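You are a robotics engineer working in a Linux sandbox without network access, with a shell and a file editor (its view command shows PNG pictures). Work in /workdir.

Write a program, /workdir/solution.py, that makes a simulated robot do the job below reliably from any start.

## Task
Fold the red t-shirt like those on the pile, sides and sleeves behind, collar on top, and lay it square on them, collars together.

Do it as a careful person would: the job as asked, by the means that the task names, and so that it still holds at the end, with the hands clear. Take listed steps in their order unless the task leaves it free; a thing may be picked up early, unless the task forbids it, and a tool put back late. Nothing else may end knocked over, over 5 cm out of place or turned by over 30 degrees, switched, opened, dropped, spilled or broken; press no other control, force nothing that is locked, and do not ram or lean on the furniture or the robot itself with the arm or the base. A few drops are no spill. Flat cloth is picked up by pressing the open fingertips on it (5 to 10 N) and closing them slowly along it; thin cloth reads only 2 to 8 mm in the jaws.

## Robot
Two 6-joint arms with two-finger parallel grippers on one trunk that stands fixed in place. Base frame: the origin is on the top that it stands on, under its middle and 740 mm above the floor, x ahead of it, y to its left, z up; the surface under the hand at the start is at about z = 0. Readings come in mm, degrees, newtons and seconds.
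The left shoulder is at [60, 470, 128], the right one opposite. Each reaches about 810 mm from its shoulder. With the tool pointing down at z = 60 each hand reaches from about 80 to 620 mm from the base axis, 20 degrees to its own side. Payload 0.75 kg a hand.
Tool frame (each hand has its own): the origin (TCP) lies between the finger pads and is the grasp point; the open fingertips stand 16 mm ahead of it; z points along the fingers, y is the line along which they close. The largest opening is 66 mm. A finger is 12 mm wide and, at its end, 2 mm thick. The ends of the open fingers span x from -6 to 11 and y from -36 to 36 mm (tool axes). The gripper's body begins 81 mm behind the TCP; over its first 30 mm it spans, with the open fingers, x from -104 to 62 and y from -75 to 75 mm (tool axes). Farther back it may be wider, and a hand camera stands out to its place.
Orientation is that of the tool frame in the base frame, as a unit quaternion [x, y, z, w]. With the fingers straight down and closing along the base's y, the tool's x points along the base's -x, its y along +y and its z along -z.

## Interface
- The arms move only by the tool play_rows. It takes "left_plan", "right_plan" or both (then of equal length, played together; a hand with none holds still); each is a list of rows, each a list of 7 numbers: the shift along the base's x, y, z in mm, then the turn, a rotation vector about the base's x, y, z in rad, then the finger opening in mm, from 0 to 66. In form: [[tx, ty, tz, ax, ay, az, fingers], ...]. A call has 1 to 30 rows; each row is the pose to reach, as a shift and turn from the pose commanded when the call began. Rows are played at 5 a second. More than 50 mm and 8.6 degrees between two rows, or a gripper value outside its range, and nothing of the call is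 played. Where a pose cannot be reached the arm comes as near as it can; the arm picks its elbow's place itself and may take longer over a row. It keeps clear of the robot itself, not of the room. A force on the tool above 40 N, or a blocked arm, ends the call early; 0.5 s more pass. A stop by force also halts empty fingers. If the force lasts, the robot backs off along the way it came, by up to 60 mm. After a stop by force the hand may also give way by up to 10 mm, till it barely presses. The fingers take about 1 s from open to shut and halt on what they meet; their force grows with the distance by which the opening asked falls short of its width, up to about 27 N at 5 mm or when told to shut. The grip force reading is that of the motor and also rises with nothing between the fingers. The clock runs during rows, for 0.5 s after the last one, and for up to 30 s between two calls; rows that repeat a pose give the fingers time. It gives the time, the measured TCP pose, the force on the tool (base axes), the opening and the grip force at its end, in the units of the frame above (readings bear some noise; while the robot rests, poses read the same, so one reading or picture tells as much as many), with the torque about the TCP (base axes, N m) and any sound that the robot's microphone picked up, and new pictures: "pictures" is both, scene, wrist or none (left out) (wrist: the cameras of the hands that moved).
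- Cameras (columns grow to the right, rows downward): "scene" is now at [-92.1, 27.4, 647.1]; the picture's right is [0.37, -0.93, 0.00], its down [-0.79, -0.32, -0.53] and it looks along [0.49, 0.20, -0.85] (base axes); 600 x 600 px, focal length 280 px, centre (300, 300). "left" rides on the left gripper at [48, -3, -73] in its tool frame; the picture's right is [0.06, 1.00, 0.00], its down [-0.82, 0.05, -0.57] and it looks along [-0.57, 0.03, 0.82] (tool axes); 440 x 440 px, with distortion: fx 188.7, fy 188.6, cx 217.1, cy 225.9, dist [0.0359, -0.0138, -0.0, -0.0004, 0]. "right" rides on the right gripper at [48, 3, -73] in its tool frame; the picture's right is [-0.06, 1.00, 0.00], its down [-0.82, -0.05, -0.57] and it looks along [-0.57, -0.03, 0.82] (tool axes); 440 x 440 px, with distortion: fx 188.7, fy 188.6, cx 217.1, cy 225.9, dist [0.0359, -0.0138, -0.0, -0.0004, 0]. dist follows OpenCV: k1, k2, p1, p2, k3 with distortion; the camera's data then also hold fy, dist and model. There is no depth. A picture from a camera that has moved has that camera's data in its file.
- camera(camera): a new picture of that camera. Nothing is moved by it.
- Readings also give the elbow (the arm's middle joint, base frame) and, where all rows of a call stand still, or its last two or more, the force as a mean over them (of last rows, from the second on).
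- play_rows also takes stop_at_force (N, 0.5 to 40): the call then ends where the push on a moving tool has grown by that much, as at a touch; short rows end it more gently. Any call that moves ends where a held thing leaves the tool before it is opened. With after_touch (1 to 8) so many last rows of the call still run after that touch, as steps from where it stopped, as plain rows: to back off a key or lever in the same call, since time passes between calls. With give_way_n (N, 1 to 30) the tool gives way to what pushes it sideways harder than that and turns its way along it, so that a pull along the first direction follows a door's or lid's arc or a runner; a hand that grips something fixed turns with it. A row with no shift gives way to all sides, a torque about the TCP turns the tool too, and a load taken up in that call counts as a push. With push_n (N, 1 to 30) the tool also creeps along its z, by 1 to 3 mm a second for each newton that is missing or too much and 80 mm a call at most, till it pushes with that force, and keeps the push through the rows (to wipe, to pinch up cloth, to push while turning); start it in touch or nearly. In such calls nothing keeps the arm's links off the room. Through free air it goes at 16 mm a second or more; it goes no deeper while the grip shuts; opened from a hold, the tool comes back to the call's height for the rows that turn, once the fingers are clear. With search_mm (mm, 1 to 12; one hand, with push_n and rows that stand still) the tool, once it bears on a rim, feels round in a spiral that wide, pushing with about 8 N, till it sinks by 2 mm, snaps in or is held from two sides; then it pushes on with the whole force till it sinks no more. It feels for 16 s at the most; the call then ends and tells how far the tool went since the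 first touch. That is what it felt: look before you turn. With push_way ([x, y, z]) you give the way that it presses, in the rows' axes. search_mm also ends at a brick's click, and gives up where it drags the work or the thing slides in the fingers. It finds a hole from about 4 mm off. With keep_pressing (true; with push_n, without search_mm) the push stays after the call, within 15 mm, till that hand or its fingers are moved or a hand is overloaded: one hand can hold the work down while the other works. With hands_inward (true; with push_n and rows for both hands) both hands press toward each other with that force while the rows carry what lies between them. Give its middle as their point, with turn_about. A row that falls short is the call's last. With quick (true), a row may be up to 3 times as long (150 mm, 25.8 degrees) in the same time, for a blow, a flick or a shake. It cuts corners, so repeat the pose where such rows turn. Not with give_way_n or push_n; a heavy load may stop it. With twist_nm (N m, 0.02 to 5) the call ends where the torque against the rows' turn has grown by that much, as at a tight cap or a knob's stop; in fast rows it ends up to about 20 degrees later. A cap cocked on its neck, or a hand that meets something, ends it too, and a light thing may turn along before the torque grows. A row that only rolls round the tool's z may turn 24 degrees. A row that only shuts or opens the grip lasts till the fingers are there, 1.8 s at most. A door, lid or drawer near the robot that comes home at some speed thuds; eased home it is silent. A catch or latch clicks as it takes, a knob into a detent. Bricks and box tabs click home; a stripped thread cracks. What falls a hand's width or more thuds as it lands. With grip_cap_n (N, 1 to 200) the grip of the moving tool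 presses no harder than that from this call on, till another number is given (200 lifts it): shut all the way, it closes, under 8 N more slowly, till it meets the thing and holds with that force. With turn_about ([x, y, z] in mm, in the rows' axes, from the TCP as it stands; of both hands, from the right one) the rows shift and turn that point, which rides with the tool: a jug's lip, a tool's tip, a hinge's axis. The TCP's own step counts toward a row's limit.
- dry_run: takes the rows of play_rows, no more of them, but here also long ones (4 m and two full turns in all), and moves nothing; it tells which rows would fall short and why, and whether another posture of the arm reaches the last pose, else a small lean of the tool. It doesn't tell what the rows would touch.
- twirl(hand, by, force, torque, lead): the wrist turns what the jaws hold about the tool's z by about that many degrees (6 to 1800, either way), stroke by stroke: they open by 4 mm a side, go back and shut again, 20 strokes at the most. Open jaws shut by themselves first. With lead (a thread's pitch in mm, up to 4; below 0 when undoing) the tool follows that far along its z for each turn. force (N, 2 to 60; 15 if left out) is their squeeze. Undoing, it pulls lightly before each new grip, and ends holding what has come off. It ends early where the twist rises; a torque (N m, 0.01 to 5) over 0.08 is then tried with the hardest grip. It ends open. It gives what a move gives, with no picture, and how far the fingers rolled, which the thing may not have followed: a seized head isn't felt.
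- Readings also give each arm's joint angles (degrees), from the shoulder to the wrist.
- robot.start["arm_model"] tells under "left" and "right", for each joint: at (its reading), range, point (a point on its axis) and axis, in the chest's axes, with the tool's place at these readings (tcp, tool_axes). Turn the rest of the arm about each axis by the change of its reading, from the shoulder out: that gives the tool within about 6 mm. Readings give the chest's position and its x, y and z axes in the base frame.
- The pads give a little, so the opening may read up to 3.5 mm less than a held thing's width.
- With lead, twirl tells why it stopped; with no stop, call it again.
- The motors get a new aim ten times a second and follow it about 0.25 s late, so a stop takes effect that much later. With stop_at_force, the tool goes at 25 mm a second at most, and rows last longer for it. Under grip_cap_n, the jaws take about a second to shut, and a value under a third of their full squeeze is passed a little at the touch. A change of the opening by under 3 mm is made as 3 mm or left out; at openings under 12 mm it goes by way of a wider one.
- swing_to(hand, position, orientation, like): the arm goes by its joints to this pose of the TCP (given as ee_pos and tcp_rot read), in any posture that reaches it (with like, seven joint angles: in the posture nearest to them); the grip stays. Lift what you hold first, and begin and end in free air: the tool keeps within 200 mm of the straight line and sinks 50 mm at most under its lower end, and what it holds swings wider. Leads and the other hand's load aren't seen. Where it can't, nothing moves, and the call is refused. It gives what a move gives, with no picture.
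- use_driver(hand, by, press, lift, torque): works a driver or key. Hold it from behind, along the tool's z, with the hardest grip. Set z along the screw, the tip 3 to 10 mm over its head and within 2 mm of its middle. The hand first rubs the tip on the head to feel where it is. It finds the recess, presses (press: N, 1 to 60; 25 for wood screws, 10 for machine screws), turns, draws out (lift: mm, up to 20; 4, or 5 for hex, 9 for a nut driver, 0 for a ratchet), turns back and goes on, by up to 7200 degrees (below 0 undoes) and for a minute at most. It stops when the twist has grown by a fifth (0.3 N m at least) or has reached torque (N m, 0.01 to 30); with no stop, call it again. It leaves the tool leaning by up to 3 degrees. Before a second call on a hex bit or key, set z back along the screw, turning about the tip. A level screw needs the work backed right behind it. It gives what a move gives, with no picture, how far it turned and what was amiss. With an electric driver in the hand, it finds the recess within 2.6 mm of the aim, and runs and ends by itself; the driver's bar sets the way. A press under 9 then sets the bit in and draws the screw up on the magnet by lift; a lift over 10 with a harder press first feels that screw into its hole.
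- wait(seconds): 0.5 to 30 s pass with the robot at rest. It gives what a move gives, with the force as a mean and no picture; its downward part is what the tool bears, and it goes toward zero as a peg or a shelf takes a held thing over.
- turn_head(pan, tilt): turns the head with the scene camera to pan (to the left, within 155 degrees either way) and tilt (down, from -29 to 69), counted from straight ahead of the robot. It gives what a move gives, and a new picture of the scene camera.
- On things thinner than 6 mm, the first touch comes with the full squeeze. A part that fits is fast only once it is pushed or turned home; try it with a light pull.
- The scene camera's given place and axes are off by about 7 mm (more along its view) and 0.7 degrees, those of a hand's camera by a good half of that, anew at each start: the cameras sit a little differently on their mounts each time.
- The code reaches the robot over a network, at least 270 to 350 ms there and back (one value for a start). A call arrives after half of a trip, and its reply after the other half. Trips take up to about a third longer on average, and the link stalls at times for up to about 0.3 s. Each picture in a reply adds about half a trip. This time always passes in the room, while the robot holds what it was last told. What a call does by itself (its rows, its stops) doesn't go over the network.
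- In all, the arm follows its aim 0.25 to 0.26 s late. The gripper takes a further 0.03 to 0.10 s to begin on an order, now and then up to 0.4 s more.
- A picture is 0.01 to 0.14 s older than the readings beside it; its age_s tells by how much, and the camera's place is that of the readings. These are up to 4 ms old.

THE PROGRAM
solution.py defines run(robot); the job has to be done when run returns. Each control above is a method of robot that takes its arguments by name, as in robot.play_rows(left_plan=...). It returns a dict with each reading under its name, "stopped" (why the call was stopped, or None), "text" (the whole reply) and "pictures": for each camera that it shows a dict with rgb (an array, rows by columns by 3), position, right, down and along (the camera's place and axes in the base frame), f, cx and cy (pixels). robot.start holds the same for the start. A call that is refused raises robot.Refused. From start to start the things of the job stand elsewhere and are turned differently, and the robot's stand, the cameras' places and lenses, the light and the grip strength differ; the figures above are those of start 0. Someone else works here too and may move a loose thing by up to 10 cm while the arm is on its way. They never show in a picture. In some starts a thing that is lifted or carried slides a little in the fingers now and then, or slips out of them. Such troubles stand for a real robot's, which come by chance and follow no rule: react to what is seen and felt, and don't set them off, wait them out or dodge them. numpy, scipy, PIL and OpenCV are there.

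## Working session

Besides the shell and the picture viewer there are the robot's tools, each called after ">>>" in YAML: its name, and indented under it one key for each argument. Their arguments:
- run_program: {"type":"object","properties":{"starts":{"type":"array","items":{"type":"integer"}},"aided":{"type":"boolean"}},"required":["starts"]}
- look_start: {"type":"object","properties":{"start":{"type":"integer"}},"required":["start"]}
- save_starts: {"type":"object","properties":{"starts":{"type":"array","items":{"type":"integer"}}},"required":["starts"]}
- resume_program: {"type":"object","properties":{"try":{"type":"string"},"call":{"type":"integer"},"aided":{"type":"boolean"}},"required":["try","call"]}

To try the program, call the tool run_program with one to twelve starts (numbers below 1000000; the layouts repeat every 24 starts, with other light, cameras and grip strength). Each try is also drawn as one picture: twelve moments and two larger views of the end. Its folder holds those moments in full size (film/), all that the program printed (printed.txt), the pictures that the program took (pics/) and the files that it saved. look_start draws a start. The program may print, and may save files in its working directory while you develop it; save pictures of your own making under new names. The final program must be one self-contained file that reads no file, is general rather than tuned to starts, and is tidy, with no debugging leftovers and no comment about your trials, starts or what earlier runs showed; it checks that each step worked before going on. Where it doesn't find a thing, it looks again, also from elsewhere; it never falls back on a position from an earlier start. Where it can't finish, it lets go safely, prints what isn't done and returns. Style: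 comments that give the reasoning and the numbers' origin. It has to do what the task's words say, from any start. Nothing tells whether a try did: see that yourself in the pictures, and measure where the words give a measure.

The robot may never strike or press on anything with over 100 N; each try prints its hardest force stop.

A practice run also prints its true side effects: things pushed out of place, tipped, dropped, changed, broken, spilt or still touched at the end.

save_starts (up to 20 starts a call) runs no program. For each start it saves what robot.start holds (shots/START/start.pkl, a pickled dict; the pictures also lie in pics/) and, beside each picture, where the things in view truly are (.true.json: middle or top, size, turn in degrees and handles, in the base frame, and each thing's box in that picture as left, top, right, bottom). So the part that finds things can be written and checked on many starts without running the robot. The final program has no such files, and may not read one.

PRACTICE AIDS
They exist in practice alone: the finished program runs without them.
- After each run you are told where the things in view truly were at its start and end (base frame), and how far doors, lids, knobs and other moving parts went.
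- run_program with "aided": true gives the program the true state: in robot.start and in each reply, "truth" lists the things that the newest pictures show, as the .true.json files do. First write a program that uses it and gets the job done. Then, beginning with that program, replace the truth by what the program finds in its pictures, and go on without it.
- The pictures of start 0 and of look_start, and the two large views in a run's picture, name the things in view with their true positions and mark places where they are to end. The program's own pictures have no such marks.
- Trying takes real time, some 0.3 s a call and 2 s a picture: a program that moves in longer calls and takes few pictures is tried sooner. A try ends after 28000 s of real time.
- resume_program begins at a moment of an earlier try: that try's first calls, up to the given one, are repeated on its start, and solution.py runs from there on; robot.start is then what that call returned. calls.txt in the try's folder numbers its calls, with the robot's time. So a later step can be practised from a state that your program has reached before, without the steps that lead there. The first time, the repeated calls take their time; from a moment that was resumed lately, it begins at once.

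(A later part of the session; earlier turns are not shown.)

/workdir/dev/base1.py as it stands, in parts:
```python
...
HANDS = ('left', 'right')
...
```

View /workdir/out/a.png

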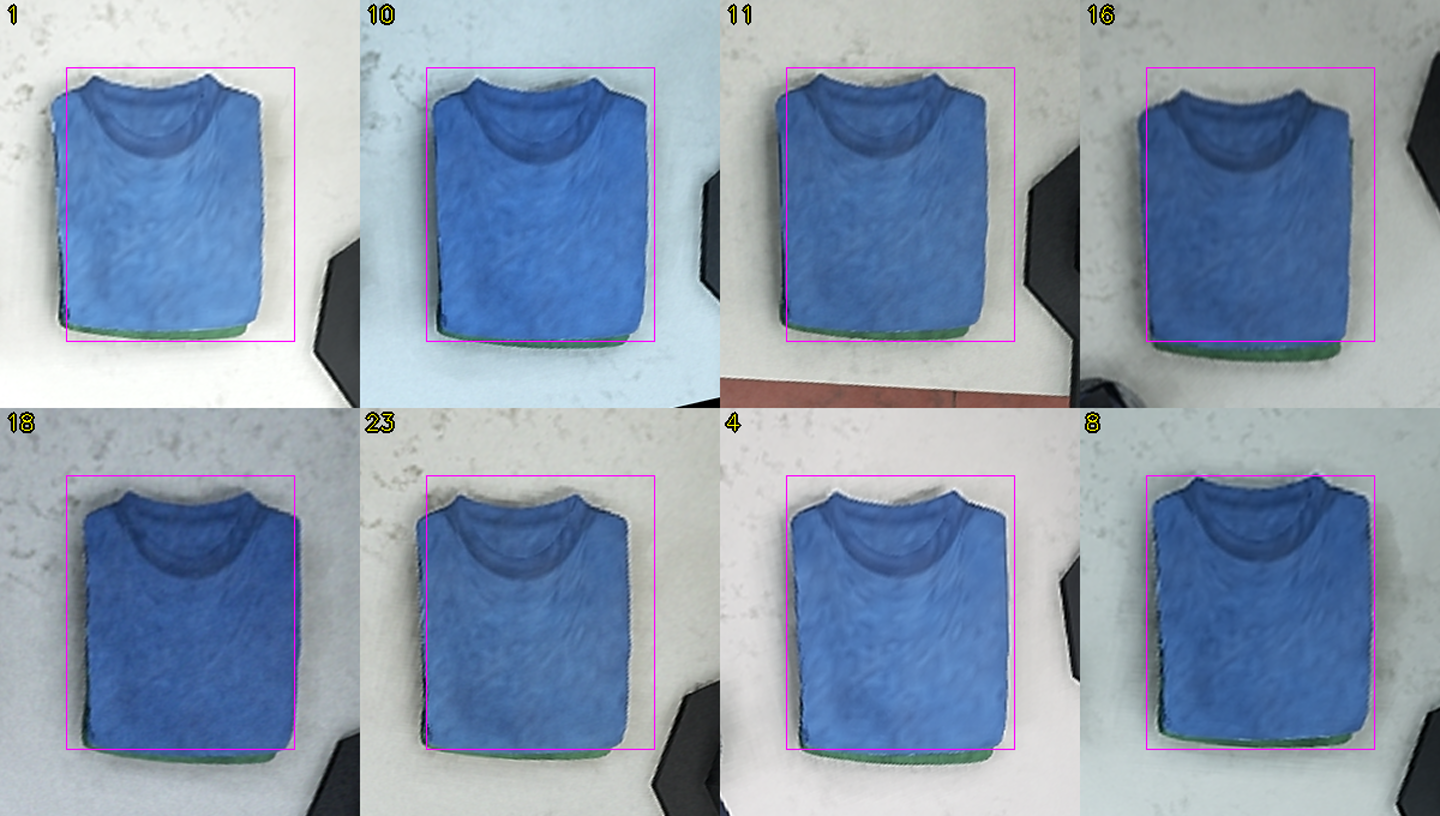

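```bash
mkdir -p /workdir/src; cd /workdir/src; cat > a_head.py <<'E'
"""Folds the red t-shirt like those on the pile and lays it on them.

Lengths are in mm and angles in degrees, in the base frame unless said otherwise.
"""
import math

import cv2
import numpy as np
from scipy import ndimage, optimize
from scipy.spatial.transform import Rotation

LEFT, RIGHT = HANDS = ('left', 'right')


class Setback(Exception):
    """A step did not work, but the shirt can be taken up again."""


def unit(v):
    v = np.asarray(v, float)
    return v / (np.linalg.norm(v) + 1e-9)


def way(angle):
    return np.array([math.cos(math.radians(angle)), math.sin(math.radians(angle))])


def azimuth(v):
    return math.degrees(math.atan2(v[1], v[0]))


def wrap(angle, period=360):
    return (angle + period / 2) % period - period / 2


def dist(a, b):
    return float(np.linalg.norm(np.asarray(a, float)[:2] - np.asarray(b, float)[:2]))


def at(xy, z):
    return np.array([xy[0], xy[1], z], float)


E
cat > b_motion.py <<'E'
# ---------------------------------------------------------------- arms

SHOULDER = {LEFT: np.array([60., 470, 128]), RIGHT: np.array([60., -470, 128])}
UPPER_ARM, FOREARM, WRIST_TO_TCP = 306, 300, 200   # from robot.start['arm_model']
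TCP_TO_TIP = 16
MAX_WRIST_REACH = 580   # leaves the elbow bent by a third of a right angle
MAX_WRIST_PITCH = 116   # the joint ends at 126
DOWN = Rotation.from_quat([0, 1, 0, 0])


def bearing(hand, p):
    return azimuth(np.asarray(p)[:2] - SHOULDER[hand][:2])


def radius(hand, p):
    return dist(p, SHOULDER[hand])


class Pose:
    """A hand's pose. tip is the point between the fingertips; yaw is the heading of the
    tool's -x, so the jaws close along yaw + 90; lean is how far the fingers swing out
    of the vertical, away from the arm's foot and to the left of that."""

    def __init__(self, hand, tip, yaw, lean=(0, 0), gap=0):
        self.hand, self.tip, self.gap = hand, np.array(tip, float), gap
        self.bearing = bearing(hand, tip)
        self.yaw, self.lean = yaw, np.array(lean, float)

    @classmethod
    def read(cls, hand, reply, gap):
        rot = Rotation.from_quat(reply[hand + '_tcp_rot'])
        fingers = rot.apply([0, 0, 1])
        pose = cls(hand, np.array(reply[hand + '_ee_pos']) + TCP_TO_TIP * fingers, 0, gap=gap)
        swing = math.degrees(math.acos(np.clip(-fingers[2], -1, 1)))
        pose.lean = swing * way(azimuth(fingers) - pose.bearing)
        heading = azimuth((pose.leaning().inv() * rot).apply([-1, 0, 0]))
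        pose.yaw = pose.bearing + wrap(heading - pose.bearing)
        return pose

    def leaning(self):
        x, y = self.lean[0] * way(self.bearing) + self.lean[1] * way(self.bearing + 90)
        return Rotation.from_rotvec(np.radians([y, -x, 0]))

    def rotation(self):
        return self.leaning() * Rotation.from_rotvec([0, 0, math.radians(self.yaw)]) * DOWN

    def fingers(self):
        swing = math.radians(np.linalg.norm(self.lean))
        return at(math.sin(swing) * way(self.bearing + azimuth(self.lean)), -math.cos(swing))

    def tcp(self):
        return self.tip - TCP_TO_TIP * self.fingers()

    def wrist(self):
        return self.tip - (TCP_TO_TIP + WRIST_TO_TCP) * self.fingers()

    def reachable(self):
        span = self.wrist() - SHOULDER[self.hand]
        length = np.linalg.norm(span)
        if length > MAX_WRIST_REACH:
            return False
        slope = math.atan2(math.hypot(*span[:2]), span[2]) + math.acos(length / (UPPER_ARM + FOREARM))
        forearm = at(math.sin(slope) * unit(span[:2]), math.cos(slope))
        return forearm @ self.fingers() > math.cos(math.radians(MAX_WRIST_PITCH))

    def leaned_into_reach(self):
        """The same pose, with the fingers swung outward just as far as the arm needs."""
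        def leaned(extra):
            return Pose(self.hand, self.tip, self.yaw, self.lean + [extra, 0], self.gap)
        if self.reachable():
            return self
        most = 105 - self.lean[0]
        high = next((e for e in np.arange(5, most, 5.) if leaned(e).reachable()), most)
        low = high - 5
        for _ in range(4):
            mid = (low + high) / 2
            low, high = (low, mid) if leaned(mid).reachable() else (mid, high)
        return leaned(high)

    def toward(self, goal, part):
        mix = lambda a, b: a + part * (b - a)
        return Pose(self.hand, mix(self.tip, goal.tip), mix(self.yaw, goal.yaw),
                    mix(self.lean, goal.lean), goal.gap).leaned_into_reach()


def to(tip=None, yaw=None, lean=None, gap=None, by=None):
    """A hand's goal in one leg of a move; what is left out stays as it is. A new tip
    brings the fingers as upright as the arm allows, unless a lean is given."""
    return dict(tip=tip, yaw=yaw, lean=lean, gap=gap, by=by)


def leg(left=None, right=None, speed=500, ease=False, rows=1, **by_name):
    goals = {LEFT: left, RIGHT: right, **by_name}
    return dict(goals={h: g for h, g in goals.items() if g}, speed=speed, ease=ease, rows=rows)


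class Arms:
    """Turns legs into rows. The soft joints rest off their command, so each move is
    reckoned from the measured pose and the error does not add up."""

    def __init__(self, robot):
        self.robot, self.reply = robot, robot.start
        self.gap = {h: float(np.clip(robot.start[h + '_grip_width'], 0, 66)) for h in HANDS}

    def pose(self, hand):
        return Pose.read(hand, self.reply, self.gap[hand])

    def holds(self, hand):
        """Shut on nothing the jaws read 0.0; a single ply reads about 1 mm."""
        return self.gap[hand] == 0 and self.reply[hand + '_grip_width'] > 0.3

    @staticmethod
    def goal_pose(now, goal):
        pick = lambda key, default: default if goal[key] is None else goal[key]
        tip = pick('tip', now.tip + pick('by', 0))
        pose = Pose(now.hand, tip, pick('yaw', now.yaw), pick('lean', now.lean if goal['tip'] is None else (0, 0)),
                    pick('gap', now.gap))
        roll = pose.yaw - pose.bearing
        pose.yaw = pose.bearing + np.clip(roll, -168, 168)   # the wrist rolls 175 either way
        return pose.leaned_into_reach()

    @staticmethod
    def leg_rows(start, end, speed, ease, count, quick):
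        max_step, max_turn = (140, 22) if quick else (46, 8)   # a little under the rows' limits
        length = max(np.linalg.norm(end[h].tip - start[h].tip) for h in start)
        count = max(count, math.ceil(5 * length / speed))
        while True:
            parts = np.linspace(0, 1, count + 1)
            if ease:
                parts = (1 - np.cos(np.pi * parts)) / 2
            rows = [start] + [{h: start[h].toward(end[h], p) for h in start} for p in parts[1:]]
            over = max(max(np.linalg.norm(b[h].tcp() - a[h].tcp()) / max_step,
                           math.degrees((b[h].rotation() * a[h].rotation().inv()).magnitude()) / max_turn)
                       for a, b in zip(rows, rows[1:]) for h in start)
            if over <= 1 or count >= 60:
                return rows[1:]
            count = max(count + 1, min(math.ceil(count * over), 2 * count + 4))

    def move(self, *legs, pictures=None, **options):
        """Plays the legs; tells whether they were played to the end."""
        quick = not options
        hands = [h for h in HANDS if any(h in part['goals'] for part in legs)]
        now, rows = {h: self.pose(h) for h in hands}, []
        anchor = now
        for part in legs:
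            end = {h: self.goal_pose(now[h], part['goals'][h]) if h in part['goals'] else now[h] for h in hands}
            rows += self.leg_rows(now, end, part['speed'], part['ease'], part['rows'], quick)
            now = end
        while rows:
            played, rows = rows[:30], rows[30:]
            call = {h + '_plan': [[float(v) for v in (*(row[h].tcp() - anchor[h].tcp()),
                                                      *(row[h].rotation() * anchor[h].rotation().inv()).as_rotvec(),
                                                      row[h].gap)] for row in played] for h in hands}
            if quick:
                call['quick'] = True
            if pictures and not rows:
                call['pictures'] = pictures
            self.reply = self.robot.play_rows(**call, **options)
            anchor = played[-1]
            self.gap.update({h: anchor[h].gap for h in hands})
            if self.reply['stopped'] or 'out of reach' in self.reply['text']:
                log('stopped', self.reply['stopped'], [l for l in self.reply['text'].split('\n') if 'reach' in l or 'stop' in l])
                return False
        return True


E
cat > c_vision.py <<'E'
# ---------------------------------------------------------------- pictures

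# Pictures are laid flat on a grid over the table: ahead is up, left is left.
CELL = 2.0
GRID_X, GRID_Y = np.meshgrid(np.arange(720, -220, -CELL), np.arange(780, -480, -CELL), indexing='ij')
GRID = np.stack([GRID_X, GRID_Y], -1)


def to_cell(p):
    """[x, y] to [column, row]."""
    return (GRID[0, 0] - np.asarray(p, float)[..., :2])[..., ::-1] / CELL


def from_cell(c):
    return GRID[0, 0] - CELL * np.asarray(c, float)[..., ::-1]


def sample(grid, p):
    cell = to_cell(p)
    return ndimage.map_coordinates(grid, [cell[..., 1], cell[..., 0]], order=1, mode='nearest', output=np.float32)


def disc(size):
    return cv2.getStructuringElement(cv2.MORPH_ELLIPSE, (int(size) | 1,) * 2)


def morph(mask, operation, mm):
    return cv2.morphologyEx(mask.astype(np.uint8), operation, disc(mm / CELL)) > 0


def depth_inside(mask):
    """Signed distance to the mask's edge, positive inside."""
    measure = lambda m: cv2.distanceTransform(m.astype(np.uint8), cv2.DIST_L2, 5)
    return CELL * np.where(mask, measure(mask) - 0.5, 0.5 - measure(~mask))


def paint(polygon):
    mask = np.zeros(GRID_X.shape, np.uint8)
    cv2.fillPoly(mask, [np.round(16 * to_cell(polygon)).astype(np.int32)], 1, shift=4)
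    return mask > 0


def blobs(mask, least_area=0):
    """The mask's connected parts, largest first."""
    _, labels, stats, _ = cv2.connectedComponentsWithStats(mask.astype(np.uint8))
    order = 1 + np.argsort(-stats[1:, cv2.CC_STAT_AREA])
    return [labels == k for k in order if stats[k, cv2.CC_STAT_AREA] * CELL ** 2 >= least_area]


def project(camera, points):
    """Pixels of points, and how far before the lens these lie."""
    ray = points - np.asarray(camera['position'], float)
    depth = ray @ np.asarray(camera['along'], float)
    xy = np.stack([ray @ np.asarray(camera[k], float) for k in ('right', 'down')], -1)
    xy /= np.maximum(depth, 1e-3)[..., None]
    if camera.get('dist') is not None:
        r2 = np.minimum((xy ** 2).sum(-1), 2.5)
        xy *= (1 + camera['dist'][0] * r2 + camera['dist'][1] * r2 ** 2)[..., None]
    return camera['f'] * xy + [camera['cx'], camera['cy']], depth


class View:
    """A picture as if all in it lay at one height, sorted by colour."""

    def __init__(self, camera, height=3.0, table=None):
        self.camera, self.table = camera, table
        pixel, depth = project(camera, np.dstack([GRID, np.full(GRID_X.shape, height)]))
        rows, columns = camera['rgb'].shape[:2]
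        self.seen = (depth > 20) & (pixel > 1).all(-1) & (pixel < [columns - 2, rows - 2]).all(-1)
        pixel = np.clip(pixel, -9, 9999).astype(np.float32)
        rgb = cv2.GaussianBlur(camera['rgb'], (0, 0), 0.6)
        rgb = cv2.remap(rgb, pixel[..., 0], pixel[..., 1], cv2.INTER_LINEAR).astype(np.float32) + 3
        on_table = self.seen & (table.mask if table else (np.abs(GRID_X - 220) < 250) & (np.abs(GRID_Y) < 400))
        self.rgb = rgb / self.white(rgb[on_table])
        red, green, blue = np.moveaxis(self.rgb, -1, 0)
        self.bright = self.rgb.max(-1)
        self.vivid = 1 - self.rgb.min(-1) / self.bright
        # The shirt's red is 0.6 short of green and blue; half of that marks its edge.
        warm = self.seen & (blue < 0.69 * red) & (self.bright > 0.12)
        self.red = warm & (green < 0.69 * red)
        self.yellow = warm & ~self.red & (blue < 0.72 * green) & (green < 1.05 * red) & (self.bright > 0.4)
        self.cloth = self.find_cloth(table.mask) if table else None
        # The black arms may hide cloth; the thin shadow round the cloth does not.
        dark = morph((self.bright < 0.42) & (self.vivid < 0.45) & ~warm, cv2.MORPH_OPEN, 14)
        self.known = self.seen & ~morph(dark, cv2.MORPH_DILATE, 10)

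    @staticmethod
    def white(colours):
        """The bare table's colour, which takes out the light's and the camera's cast."""
        pale = colours[colours.min(-1) > 0.62 * colours.max(-1)]
        if len(pale) < 200:
            return np.full(3, 200, np.float32)
        level = pale.mean(-1)
        return np.median(pale[level >= 0.75 * np.percentile(level, 90)], axis=0)

    def find_cloth(self, table):
        both = morph((self.red | self.yellow) & table, cv2.MORPH_CLOSE, 6)
        cloth = np.zeros_like(both)
        for blob in blobs(both, 150):
            if (blob & self.red).sum() > 0.3 * blob.sum():   # the print is yellow, but so is the soap
                cloth |= blob
        for hole in blobs(ndimage.binary_fill_holes(cloth) & ~cloth):
            if hole.sum() * CELL ** 2 < 1500:
                cloth |= hole
        return cloth


class Table:
    """The table's near and far edges, which run along y; the wall stands at the far one."""

    def __init__(self, view):
        columns = (GRID_Y[0] > -200) & (GRID_Y[0] < 420)
        xs = GRID_X[:, 0]
        pale = np.where(view.seen & (view.vivid < 0.25), view.bright, 0)[:, columns]
        level = np.percentile(pale, 75, axis=1)
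        far = np.median(np.where(view.seen, view.rgb[..., 2], 0)[:, columns], axis=1)
        step = np.roll(far, -3) - np.roll(far, 3)
        self.far = float(xs[np.argmax(np.where((xs > 420) & (xs < 708), step, -1))])
        bare = xs[(xs < 0) & (level < 0.45)]
        self.near = float(bare.max() if len(bare) else xs.min())
        self.mask = (GRID_X > self.near + 8) & (GRID_X < self.far + 25)


def outline(mask):
    """The edge of the mask's largest part, as points 2 mm apart, anticlockwise."""
    contours = cv2.findContours(mask.astype(np.uint8), cv2.RETR_EXTERNAL, cv2.CHAIN_APPROX_NONE)[0]
    if not contours:
        return np.zeros((0, 2))
    points = from_cell(max(contours, key=cv2.contourArea)[:, 0])
    points = ndimage.gaussian_filter1d(points, 1.0, axis=0, mode='wrap')
    if cv2.contourArea(points.astype(np.float32), oriented=True) < 0:
        points = points[::-1]
    return resample(np.vstack([points, points[:1]]), 2)


def resample(line, step):
    line = np.asarray(line, float)
    run = np.r_[0, np.cumsum(np.linalg.norm(np.diff(line, axis=0), axis=1))]
    marks = np.arange(0, run[-1], step)
    return np.stack([np.interp(marks, run, line[:, k]) for k in (0, 1)], -1)


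class Corner:
    def __init__(self, point, inward, bend, sides):
        self.point, self.inward, self.bend, self.sides = point, inward, bend, sides


def corners(view, span=20, least_bend=40):
    """Where the cloth's edge bends outward, with the lengths of straight edge to each side."""
    edge = outline(view.cloth)
    k = span // 2
    if len(edge) < 6 * k:
        return []
    back, ahead = edge - np.roll(edge, k, 0), np.roll(edge, -k, 0) - edge
    bend = np.degrees(np.arctan2(back[:, 0] * ahead[:, 1] - back[:, 1] * ahead[:, 0], (back * ahead).sum(1)))
    clear = ndimage.minimum_filter1d(sample(view.known, edge) > 0.5, k + 1, mode='wrap')
    peaks = (bend == ndimage.maximum_filter1d(bend, 2 * k + 1, mode='wrap')) & (bend > least_bend) & clear

    def straight(i, sense):
        side = edge[(i + sense * np.arange(2, 100)) % len(edge)]
        for n in range(6, len(side)):
            along = unit(side[n] - side[0])
            if np.abs((side[:n] - side[0]) @ [-along[1], along[0]]).max() > 4 + 0.06 * n:
                break
        return 2 * n

    return [Corner(edge[i], unit(unit(ahead[i]) - unit(back[i])), bend[i], (straight(i, -1), straight(i, 1)))
            for i in np.flatnonzero(peaks)]


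E
cat > /workdir/tools/lib2.py <<'E'
import json,glob,sys,os,pickle
def log(*a): print(*a)
for _f in sorted(glob.glob('/workdir/src/[a-y]_*.py')): exec(compile(open(_f).read(),_f,'exec'))
def load(f):
    f=f[:-4] if f.endswith('.png') else f
    c=json.load(open(f+'.json')); c['rgb']=cv2.imread(f+'.png')[:,:,::-1].copy()
    return c
def show(v,crop=(700,-200,620,-380),edge=True):
    im=np.clip(v.rgb*200,0,255).astype(np.uint8); im[~v.seen]=0
    im[~v.known]=(im[~v.known]*0.6+np.array([0,50,0])).astype(np.uint8)
    if edge and v.cloth is not None:
        cs=cv2.findContours(v.cloth.astype(np.uint8),cv2.RETR_LIST,cv2.CHAIN_APPROX_NONE)[0]; cv2.drawContours(im,cs,-1,(0,255,255),1)
    return im
def crop(im,x1=700,x0=-200,y1=620,y0=-380):
    a=to_cell([x1,y1]).astype(int); b=to_cell([x0,y0]).astype(int); return im[max(a[1],0):b[1],max(a[0],0):b[0]].copy()
def dot(im,p,col=(255,255,0),r=3): cv2.circle(im,tuple(to_cell(p).round().astype(int)),r,col,-1)
def line(im,P,col=(0,255,0),closed=False): cv2.polylines(im,[np.round(16*to_cell(np.array(P,float))).astype(np.int32)],closed,col,1,cv2.LINE_AA,4)
def tile(ims,cols,out,scale=1):
    ims=list(ims)
    H=max(i.shape[0] for i in ims);W=max(i.shape[1] for i in ims)
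    ims=[cv2.copyMakeBorder(i,0,H-i.shape[0]+2,0,W-i.shape[1]+2,cv2.BORDER_CONSTANT) for i in ims]
    while len(ims)%cols: ims.append(np.zeros_like(ims[0]))
    m=np.vstack([np.hstack(ims[i:i+cols]) for i in range(0,len(ims),cols)])
    if scale!=1: m=cv2.resize(m,None,fx=scale,fy=scale,interpolation=cv2.INTER_AREA if scale<1 else cv2.INTER_CUBIC)
    cv2.imwrite(out,m[:,:,::-1])
def label(im,t,s=0.55):
    im=np.ascontiguousarray(im); cv2.putText(im,str(t),(4,16),0,s,(0,0,0),3); cv2.putText(im,str(t),(4,16),0,s,(255,255,0),1); return im
def truth_of(n):
    T={}
    for m in [k for k in map(int,os.listdir('/workdir/shots')) if k%24==n%24]:
        for g in glob.glob(f'/workdir/shots/{m}/pics/*.true.json'):
            for t in json.load(open(g))['things']: T[t['name']]=t
    return T
def runs(k): return sorted(glob.glob(f'/workdir/runs/{k:03d}_*'),key=lambda d:int(d.split('start')[1]))
def num(d): return int(d.split('start')[1])
E
cd /workdir; cat > /tmp/a.py <<'E'
exec(open('/workdir/tools/lib2.py').read())
import time
ims=[]
for d in runs(7):
    f=d+'/pics/001_scene.png'
    if not os.path.exists(f): continue
    t0=time.time(); c=load(f); T=Table(View(c)); v=View(c,3,T); cs=corners(v)
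    tr=truth_of(num(d))
    print(num(d),T.near,T.far,tr['softener bottle']['centre'][0]+70,'%.2f'%(time.time()-t0),[(tuple(k.point.round().astype(int).tolist()),round(k.bend),k.sides) for k in cs if k.bend>55], tr['red t-shirt']['own_corners'][3])
    im=show(v)
    for k in cs: dot(im,k.point,r=2)
    line(im,[[T.far,-400],[T.far,700]]);line(im,[[T.near,-400],[T.near,700]])
    ims.append(label(crop(im),num(d)))
tile(ims,4,'out/a.png',0.75)
E
python3 /tmp/a.py
```

```text
1 -136.0 602.0 620.0 0.18 [((157, 233), 107, (46, 22)), ((69, 274), 79, (48, 92)), ((-6, 219), 72, (92, 34)), ((51, 85), 74, (62, 24)), ((78, 62), 81, (32, 48)), ((190, 203), 81, (36, 50))] [78.0, 257.0, 4.0]
4 -194.0 560.0 570.0 0.16 [((91, 335), 84, (44, 98)), ((4, 294), 87, (100, 26)), ((28, 150), 73, (60, 26)), ((52, 120), 78, (32, 46)), ((106, 107), 65, (26, 110)), ((196, 229), 76, (34, 30))] [105.0, 319.0, 4.0]
7 -128.0 610.0 620.0 0.16 [((83, 273), 80, (48, 92)), ((10, 214), 68, (92, 34)), ((68, 89), 62, (60, 24)), ((100, 63), 73, (32, 68)), ((204, 156), 55, (100, 36)), ((204, 210), 74, (36, 52))] [87.0, 267.0, 4.0]
8 -126.0 632.0 620.0 0.15 [((72, 286), 79, (48, 96)), ((-10, 236), 69, (96, 32)), ((33, 99), 59, (60, 24)), ((61, 70), 77, (32, 46)), ((119, 66), 59, (30, 110)), ((188, 198), 71, (32, 36))] [71.0, 276.0, 4.0]
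9 -186.0 560.0 570.0 0.15 [((43, 318), 86, (44, 98)), ((-46, 296), 57, (96, 76)), ((-31, 115), 76, (28, 48)), ((22, 92), 64, (28, 110)), ((126, 196), 73, (30, 30))] [50.0, 314.0, 4.0]
10 -132.0 614.0 620.0 0.15 [((122, 161), 77, (58, 94)), ((47, 103), 71, (96, 40)), ((107, -28), 69, (64, 24)), ((136, -53), 76, (34, 76)), ((244, 42), 57, (102, 34)), ((246, 92), 83, (32, 48))] [128.0, 157.0, 4.0]
11 -76.0 666.0 670.0 0.15 [((276, 157), 77, (32, 52)), ((150, 209), 76, (52, 94)), ((78, 146), 70, (94, 40)), ((151, 21), 68, (62, 24)), ((181, 0), 80, (32, 74))] [148.0, 195.0, 4.0]
16 -182.0 564.0 570.0 0.15 [((108, 249), 82, (36, 54)), ((-27, 301), 81, (50, 96)), ((-91, 231), 70, (96, 32)), ((-15, 111), 64, (58, 24)), ((22, 90), 75, (34, 50))] [-18.0, 283.0, 4.0]
18 -132.0 626.0 620.0 0.14 [((96, 257), 78, (48, 96)), ((10, 215), 71, (96, 32)), ((44, 72), 67, (62, 24)), ((68, 43), 76, (32, 48)), ((194, 117), 56, (104, 38)), ((205, 162), 78, (34, 56))] [95.0, 257.0, 4.0]
19 -132.0 616.0 620.0 0.14 [((172, 274), 80, (32, 50)), ((130, 296), 114, (46, 22)), ((55, 286), 58, (20, 36)), ((32, 312), 81, (42, 94)), ((-24, 234), 73, (96, 34)), ((66, 124), 68, (42, 24)), ((101, 109), 76, (32, 74)), ((182, 225), 58, (98, 38))] [37.0, 304.0, 4.0]
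23 -144.0 594.0 620.0 0.13 [((175, 208), 79, (36, 56)), ((53, 280), 80, (48, 96)), ((-24, 222), 72, (96, 34)), ((35, 90), 68, (62, 24)), ((64, 66), 77, (32, 50)), ((172, 162), 56, (106, 34))] [71.0, 266.0, 4.0]
```

View /workdir/out/a.png

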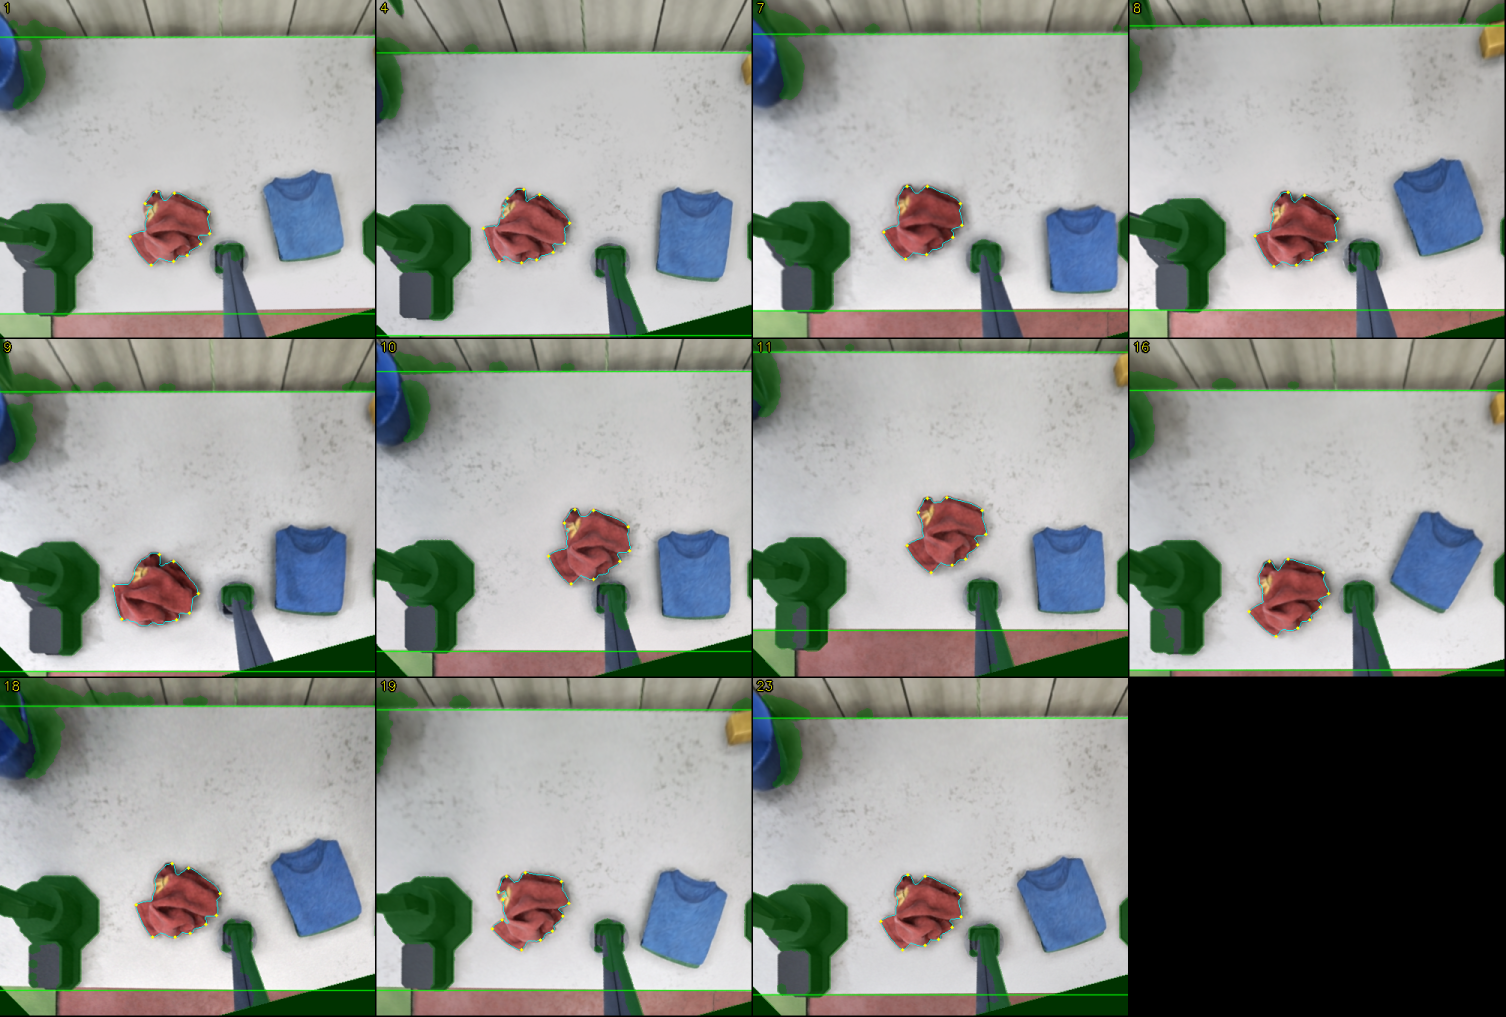

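```bash
cd /workdir; cat > /tmp/a.py <<'E'
exec(open('/workdir/tools/lib2.py').read())
ims=[]
def box(im,c,p,R,lo,hi,col,s):
    import itertools
    P=np.array(list(itertools.product(*zip(lo,hi))),float); uv=project(c,p+R.apply(P))[0]*s
    for i in range(8):
        for j in range(i):
            if bin(i^j).count('1')==1: cv2.line(im,tuple(uv[i].astype(int)),tuple(uv[j].astype(int)),col,1)
for n,hand in((0,'left'),(1000,'left'),(1001,'left'),(1003,'right'),(1005,'left'),(1007,'right'),(3,'left'),(7,'right')):
    st=pickle.load(open(f'shots/{n}/start.pkl','rb')); c=st['pictures']['scene']
    p=np.array(st[hand+'_ee_pos']);R=Rotation.from_quat(st[hand+'_tcp_rot'])
    s=3; im=cv2.resize((255*(c['rgb']/255.)**0.55).astype(np.uint8),None,fx=s,fy=s,interpolation=cv2.INTER_CUBIC)
    box(im,c,p,R,(-104,-75,-111),(62,75,-81),(255,0,0),s)
    m=(project(c,p+R.apply([0,0,-90]))[0]*s).astype(int)
    im=cv2.copyMakeBorder(im,250,250,250,250,0)
    if 0<=m[0]<1800 and 0<=m[1]<1800: ims.append(label(im[m[1]:m[1]+500,m[0]:m[0]+500],n))
tile(ims,3,'out/a.png')
E
python3 /tmp/a.py
```

```text
(no output)
```

View /workdir/out/a.png

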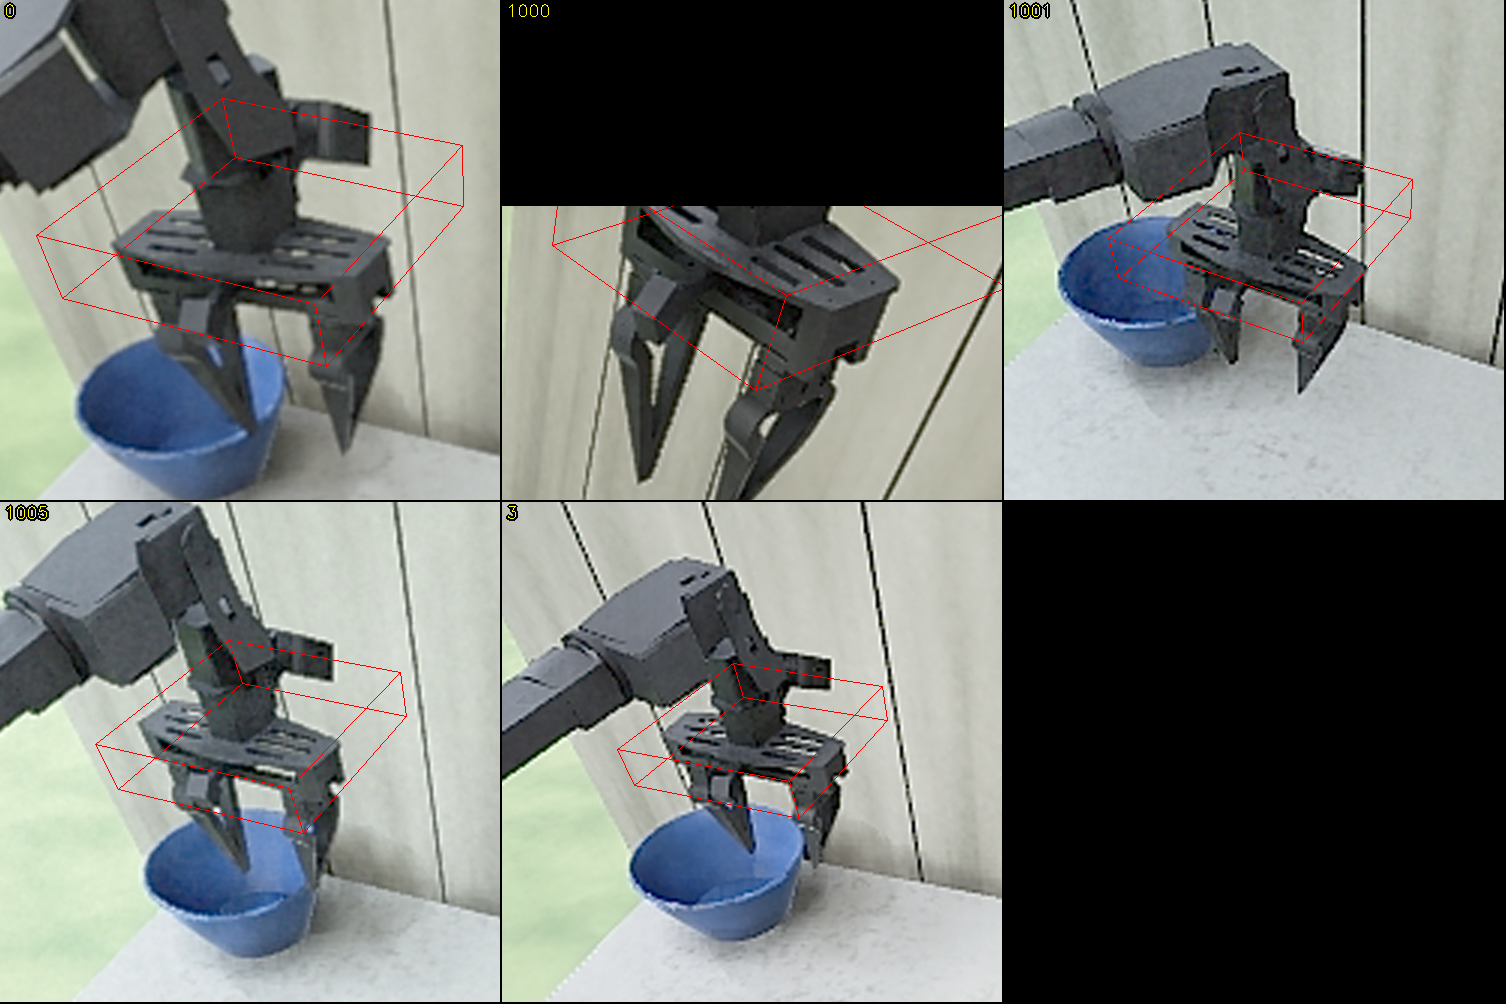

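```bash
cd /workdir/src; cat > d_shapes.py <<'E'
# ---------------------------------------------------------------- shapes

# The flat shirt, measured in pictures: [down from the neck's corners, across from the middle].
NECK, SHOULDER_SEAM, SLEEVE_TIP, CUFF_END, ARMPIT, HEM_CORNER = (
    np.array(p, float) for p in ([0, 53], [44, 137], [111, 247], [196, 195], [185, 163], [437, 155]))
PRINT = np.array([114., 0])   # the yellow sun on the chest
LENGTH = HEM_CORNER[0]
MIRROR = np.array([1, -1])
COLLAR = [[12, 0], [9, 30], NECK, [11, 64]]


def both_sides(half):
    """A symmetric outline, anticlockwise, from its half that starts at the neck's middle."""
    half = np.array(half, float)
    return np.vstack([half[::-1], half[1:] * MIRROR])


SHIRT = both_sides([*COLLAR, SHOULDER_SEAM, SLEEVE_TIP, CUFF_END, ARMPIT, HEM_CORNER, [LENGTH + 3, 0]])
SHIRT_TOP = both_sides([*COLLAR, SHOULDER_SEAM, SLEEVE_TIP, (SLEEVE_TIP + CUFF_END) / 2])
FOLDED = both_sides([*COLLAR, [18, 84], [28, 89], [205, 86], [214, 74], [217, 0]])


class Frame:
    """Where a shape lies: the middle between the neck's corners, and the way to the hem."""

    def __init__(self, origin, angle):
        self.origin, self.angle = np.array(origin, float), wrap(angle)
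        self.axes = np.array([way(angle), way(angle + 90)])

    def place(self, p):
        return self.origin + np.asarray(p, float) @ self.axes

    def local(self, p):
        return (np.asarray(p, float)[..., :2] - self.origin) @ self.axes.T


class Matcher:
    """Fits an outline to the edge of a mask; hidden stretches count as half right."""
    FAR = 12.0

    def __init__(self, mask, known, shape):
        self.depth, self.known, self.mask = depth_inside(mask), known.astype(np.float32), mask
        self.points = resample(shape, 8)
        along = np.gradient(self.points, axis=0)
        self.inward = along[:, ::-1] * [-1, 1] / np.linalg.norm(along, axis=1)[:, None]

    def errors(self, frame):
        points, inner = frame.place(self.points), frame.place(self.points + 10 * self.inward)
        error = np.maximum(np.abs(sample(self.depth, points)), 6 - sample(self.depth, inner))
        return np.minimum(error, self.FAR), sample(self.known, points) > 0.5

    def cost(self, frame):
        error, seen = self.errors(frame)
        return float(np.where(seen, error, self.FAR / 2).mean())

    def polish(self, frame):
        middle = self.points.mean(0)
        pivot = frame.place(middle)

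        def moved(x):
            turned = Frame(pivot + x[:2], frame.angle + x[2] / 2.5)
            return Frame(turned.place(-middle), turned.angle)
        best = optimize.minimize(lambda x: self.cost(moved(x)), np.zeros(3), method='Nelder-Mead',
                                 options=dict(initial_simplex=np.vstack([np.zeros(3), 9 * np.eye(3)]) - 2,
                                              xatol=0.3, fatol=0.01, maxfev=150))
        return moved(best.x)

    def search(self):
        """Tries the neck at each place of the edge and polishes the likeliest."""
        edge = outline(self.mask)
        if len(edge) < 100:
            return None
        across = np.roll(edge, 30, 0) - np.roll(edge, -30, 0)
        guesses = [Frame(edge[i] - 10 * way(azimuth(across[i]) - 90), azimuth(across[i]) - 90 + turn)
                   for i in range(0, len(edge), 4) for turn in (-9, 0, 9)]
        return min((self.polish(f) for f in sorted(guesses, key=self.cost)[:8]), key=self.cost)


PILE_HEIGHT = 40   # two folded shirts


def find_pile(camera, table):
    """The top shirt of the pile, and the mean error of its fit."""
    view = View(camera, PILE_HEIGHT, table)
    red, green, blue = np.moveaxis(view.rgb, -1, 0)
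    mask = table.mask & view.seen & (blue > 1.5 * red) & (blue > 1.12 * green) & (view.bright > 0.2)
    fits = []
    for blob in blobs(morph(mask, cv2.MORPH_CLOSE, 8), 15000):
        hidden = ~view.known | morph(view.cloth, cv2.MORPH_DILATE, 10)
        matcher = Matcher(blob, ~hidden | morph(blob, cv2.MORPH_ERODE, 10), FOLDED)
        frame = matcher.search()
        if frame:
            fits.append((matcher.cost(frame), frame))
    return min(fits, key=lambda fit: fit[0], default=(Matcher.FAR, None))[::-1]


def register(scene, close, spot, guess, width=45, reach=44):
    """By how much the cloth round spot lies shifted in a hand's view, or None."""
    signed = lambda view: np.where(view.cloth, 1, np.where(view.known, -1, 0)).astype(np.float32)
    half, slack = int(2.2 * width / CELL), int(reach / CELL)
    cut = lambda grid, p, n: cv2.getRectSubPix(grid, (2 * n + 1,) * 2, tuple(float(v) for v in to_cell(p)))
    bell = np.exp(-(np.arange(-half, half + 1) * CELL / width) ** 2 / 2)
    weight = np.outer(bell, bell).astype(np.float32)
    patch, field = cut(signed(scene), spot, half) * weight, cut(signed(close), spot + guess, half + slack)
    overlap = cv2.matchTemplate(np.abs(field), np.abs(patch), cv2.TM_CCORR)
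    agree = cv2.matchTemplate(field, patch, cv2.TM_CCORR) / np.maximum(overlap, 0.15 * weight.sum())
    steps = np.arange(-slack, slack + 1) * CELL
    # Along a straight edge nothing tells; there the guess holds.
    score = agree - 0.05 * (steps[:, None] ** 2 + steps[None] ** 2) / 30 ** 2
    row, column = np.unravel_index(np.argmax(score), score.shape)
    if agree[row, column] < 0.7:
        return None
    return guess - np.array([steps[row], steps[column]])


E
cat > /tmp/a.py <<'E'
exec(open('/workdir/tools/lib2.py').read())
import time
ims=[]
for d in runs(7):
    f=d+'/pics/001_scene.png'
    if not os.path.exists(f): continue
    t0=time.time(); c=load(f); T=Table(View(c)); fr,cost=find_pile(c,T); v=View(c,40,T)
    b=truth_of(num(d)).get('folded blue t-shirt',{})
    print(num(d),'%.2f'%(time.time()-t0),round(cost,2),fr.place([108,0]).round(),round(wrap(fr.angle+180)),b.get('centre'),b.get('yaw',0)+90)
    im=show(v); line(im,fr.place(FOLDED),(255,255,0),True)
    if num(d) in(1,16,19):ims.append(label(crop(im,450,-100,100,-380),num(d)))
    v=View(c,3,T); cs=corners(v)
    fs=sorted(glob.glob(d+'/pics/*_left.png')); w=View(load(fs[1]),3,T)
    A=min(cs,key=lambda k:dist(k.point,truth_of(num(d))['red t-shirt']['own_corners'][3]))
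    s=register(v,w,A.point,np.zeros(2),width=35); cw=corners(w)
    print('   reg',s,min([k.point-A.point for k in cw],key=np.linalg.norm).round())
for f in ('runs/007_start9/pics/012_scene','runs/007_start9/pics/011_scene','runs/007_start9/pics/006_scene'):
    c=load(f); T=Table(View(load('runs/007_start9/pics/001_scene'))); v=View(c,3,T); t0=time.time(); m=Matcher(v.cloth,v.known,SHIRT_TOP); fr=m.search(); print(m.cost(fr),time.time()-t0, m.errors(fr)[0].round())
    im=show(v); line(im,fr.place(SHIRT_TOP),(255,255,0)); dot(im,fr.place(PRINT)); ims.append(crop(im,600,50,500,-150))
tile(ims,3,'out/a.png',1.4)
E
cd ..; python3 /tmp/a.py
```

```text
1 0.35 2.5 [ 117. -178.] 13 [118.0, -197.0, 31.0] 11.0
   reg [-10. -16.] [ -9. -19.]
4 0.32 1.15 [  70. -213.] -6 [79.0, -213.0, 31.0] -7.0
   reg [ -2. -12.] [ -2. -14.]
7 0.33 2.0 [  30. -243.] 4 None 90
   reg [-10.  -4.] [-10.  -4.]
8 0.34 1.39 [ 140. -192.] 20 [134.0, -191.0, 31.0] 19.0
   reg [-12.  -2.] [-12.  -4.]
9 0.33 1.1 [  78. -193.] -2 None 90
   reg [-8.  2.] [-9.  1.]
10 0.34 0.97 [  67. -214.] 2 [70.0, -214.0, 31.0] 2.0
   reg [-2.  4.] [-2.  3.]
11 0.33 1.85 [  79. -209.] 3 [78.0, -225.0, 31.0] 3.0
   reg [2. 6.] [-4.  7.]
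16 0.34 1.61 [ 102. -186.] -27 [107.0, -203.0, 31.0] -28.0
   reg [14.  4.] [10.  3.]
18 0.36 1.34 [ 133. -210.] 21 [138.0, -198.0, 31.0] 22.0
   reg [-12.  -2.] [-15.   0.]
19 0.33 1.48 [  56. -186.] -18 None 90
   reg [-2. -8.] [ -2. -10.]
23 0.36 1.47 [  90. -190.] 22 [104.0, -200.0, 31.0] 21.0
   reg [  2. -12.] [  2. -14.]
3.415104866027832 0.05682492256164551 [ 1.  0.  0.  2.  1.  1.  5.  3.  2.  2.  0.  1.  0.  1.  2.  2.  4.  3.
  3.  3.  4.  2.  1.  0.  1.  1.  1.  1.  1.  0.  0.  1.  1.  3.  2.  1.
  2.  1.  1.  2.  1.  1.  1.  1.  2.  2.  2.  3.  1.  1.  0.  0.  0.  1.
  1.  1.  0.  0.  0.  1.  1.  0.  2.  3.  3.  5.  9. 12. 12. 12. 12.  6.
  6. 12. 12. 12. 12. 12. 12. 12. 12. 12. 12.]
3.35957932472229 0.05627584457397461 [ 1.  0.  0.  0.  1.  0.  5.  5.  3.  3.  3.  2.  2.  0.  2.  2.  3.  3.
  3.  3.  3.  2.  0.  0.  1.  1.  1.  1.  1.  1.  0.  0.  1.  2.  1.  2.
  2.  1.  0.  1.  0.  0.  1.  0.  1.  0.  1.  1.  2.  1.  0.  1.  0.  1.
  0.  1.  0.  1.  1.  1.  0.  1.  2.  3.  3.  7. 12. 12. 12. 12.  9.  4.
 11. 12. 12. 12. 12. 12. 12. 12. 12. 12. 12.]
5.808284759521484 0.05393338203430176 [ 9.  3.  5. 11. 12. 12. 12. 12. 12. 12. 12. 12. 12. 12. 12.  9.  2.  0.
  1.  0.  1.  0.  1.  1.  0.  0.  0.  1.  1.  1.  2.  1.  1.  1.  4.  2.
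  0.  3.  3.  2.  2.  2.  1.  4.  6.  8. 12. 12. 12. 12. 12. 12. 12. 10.
  7.  4.  2.  1.  0.  3.  4.  8. 12. 12. 12. 12. 12. 10.  8.  6.  3.  0.
  3.  6.  7.  9. 11.  8.  1.  1.  1.  2.  4.]
```

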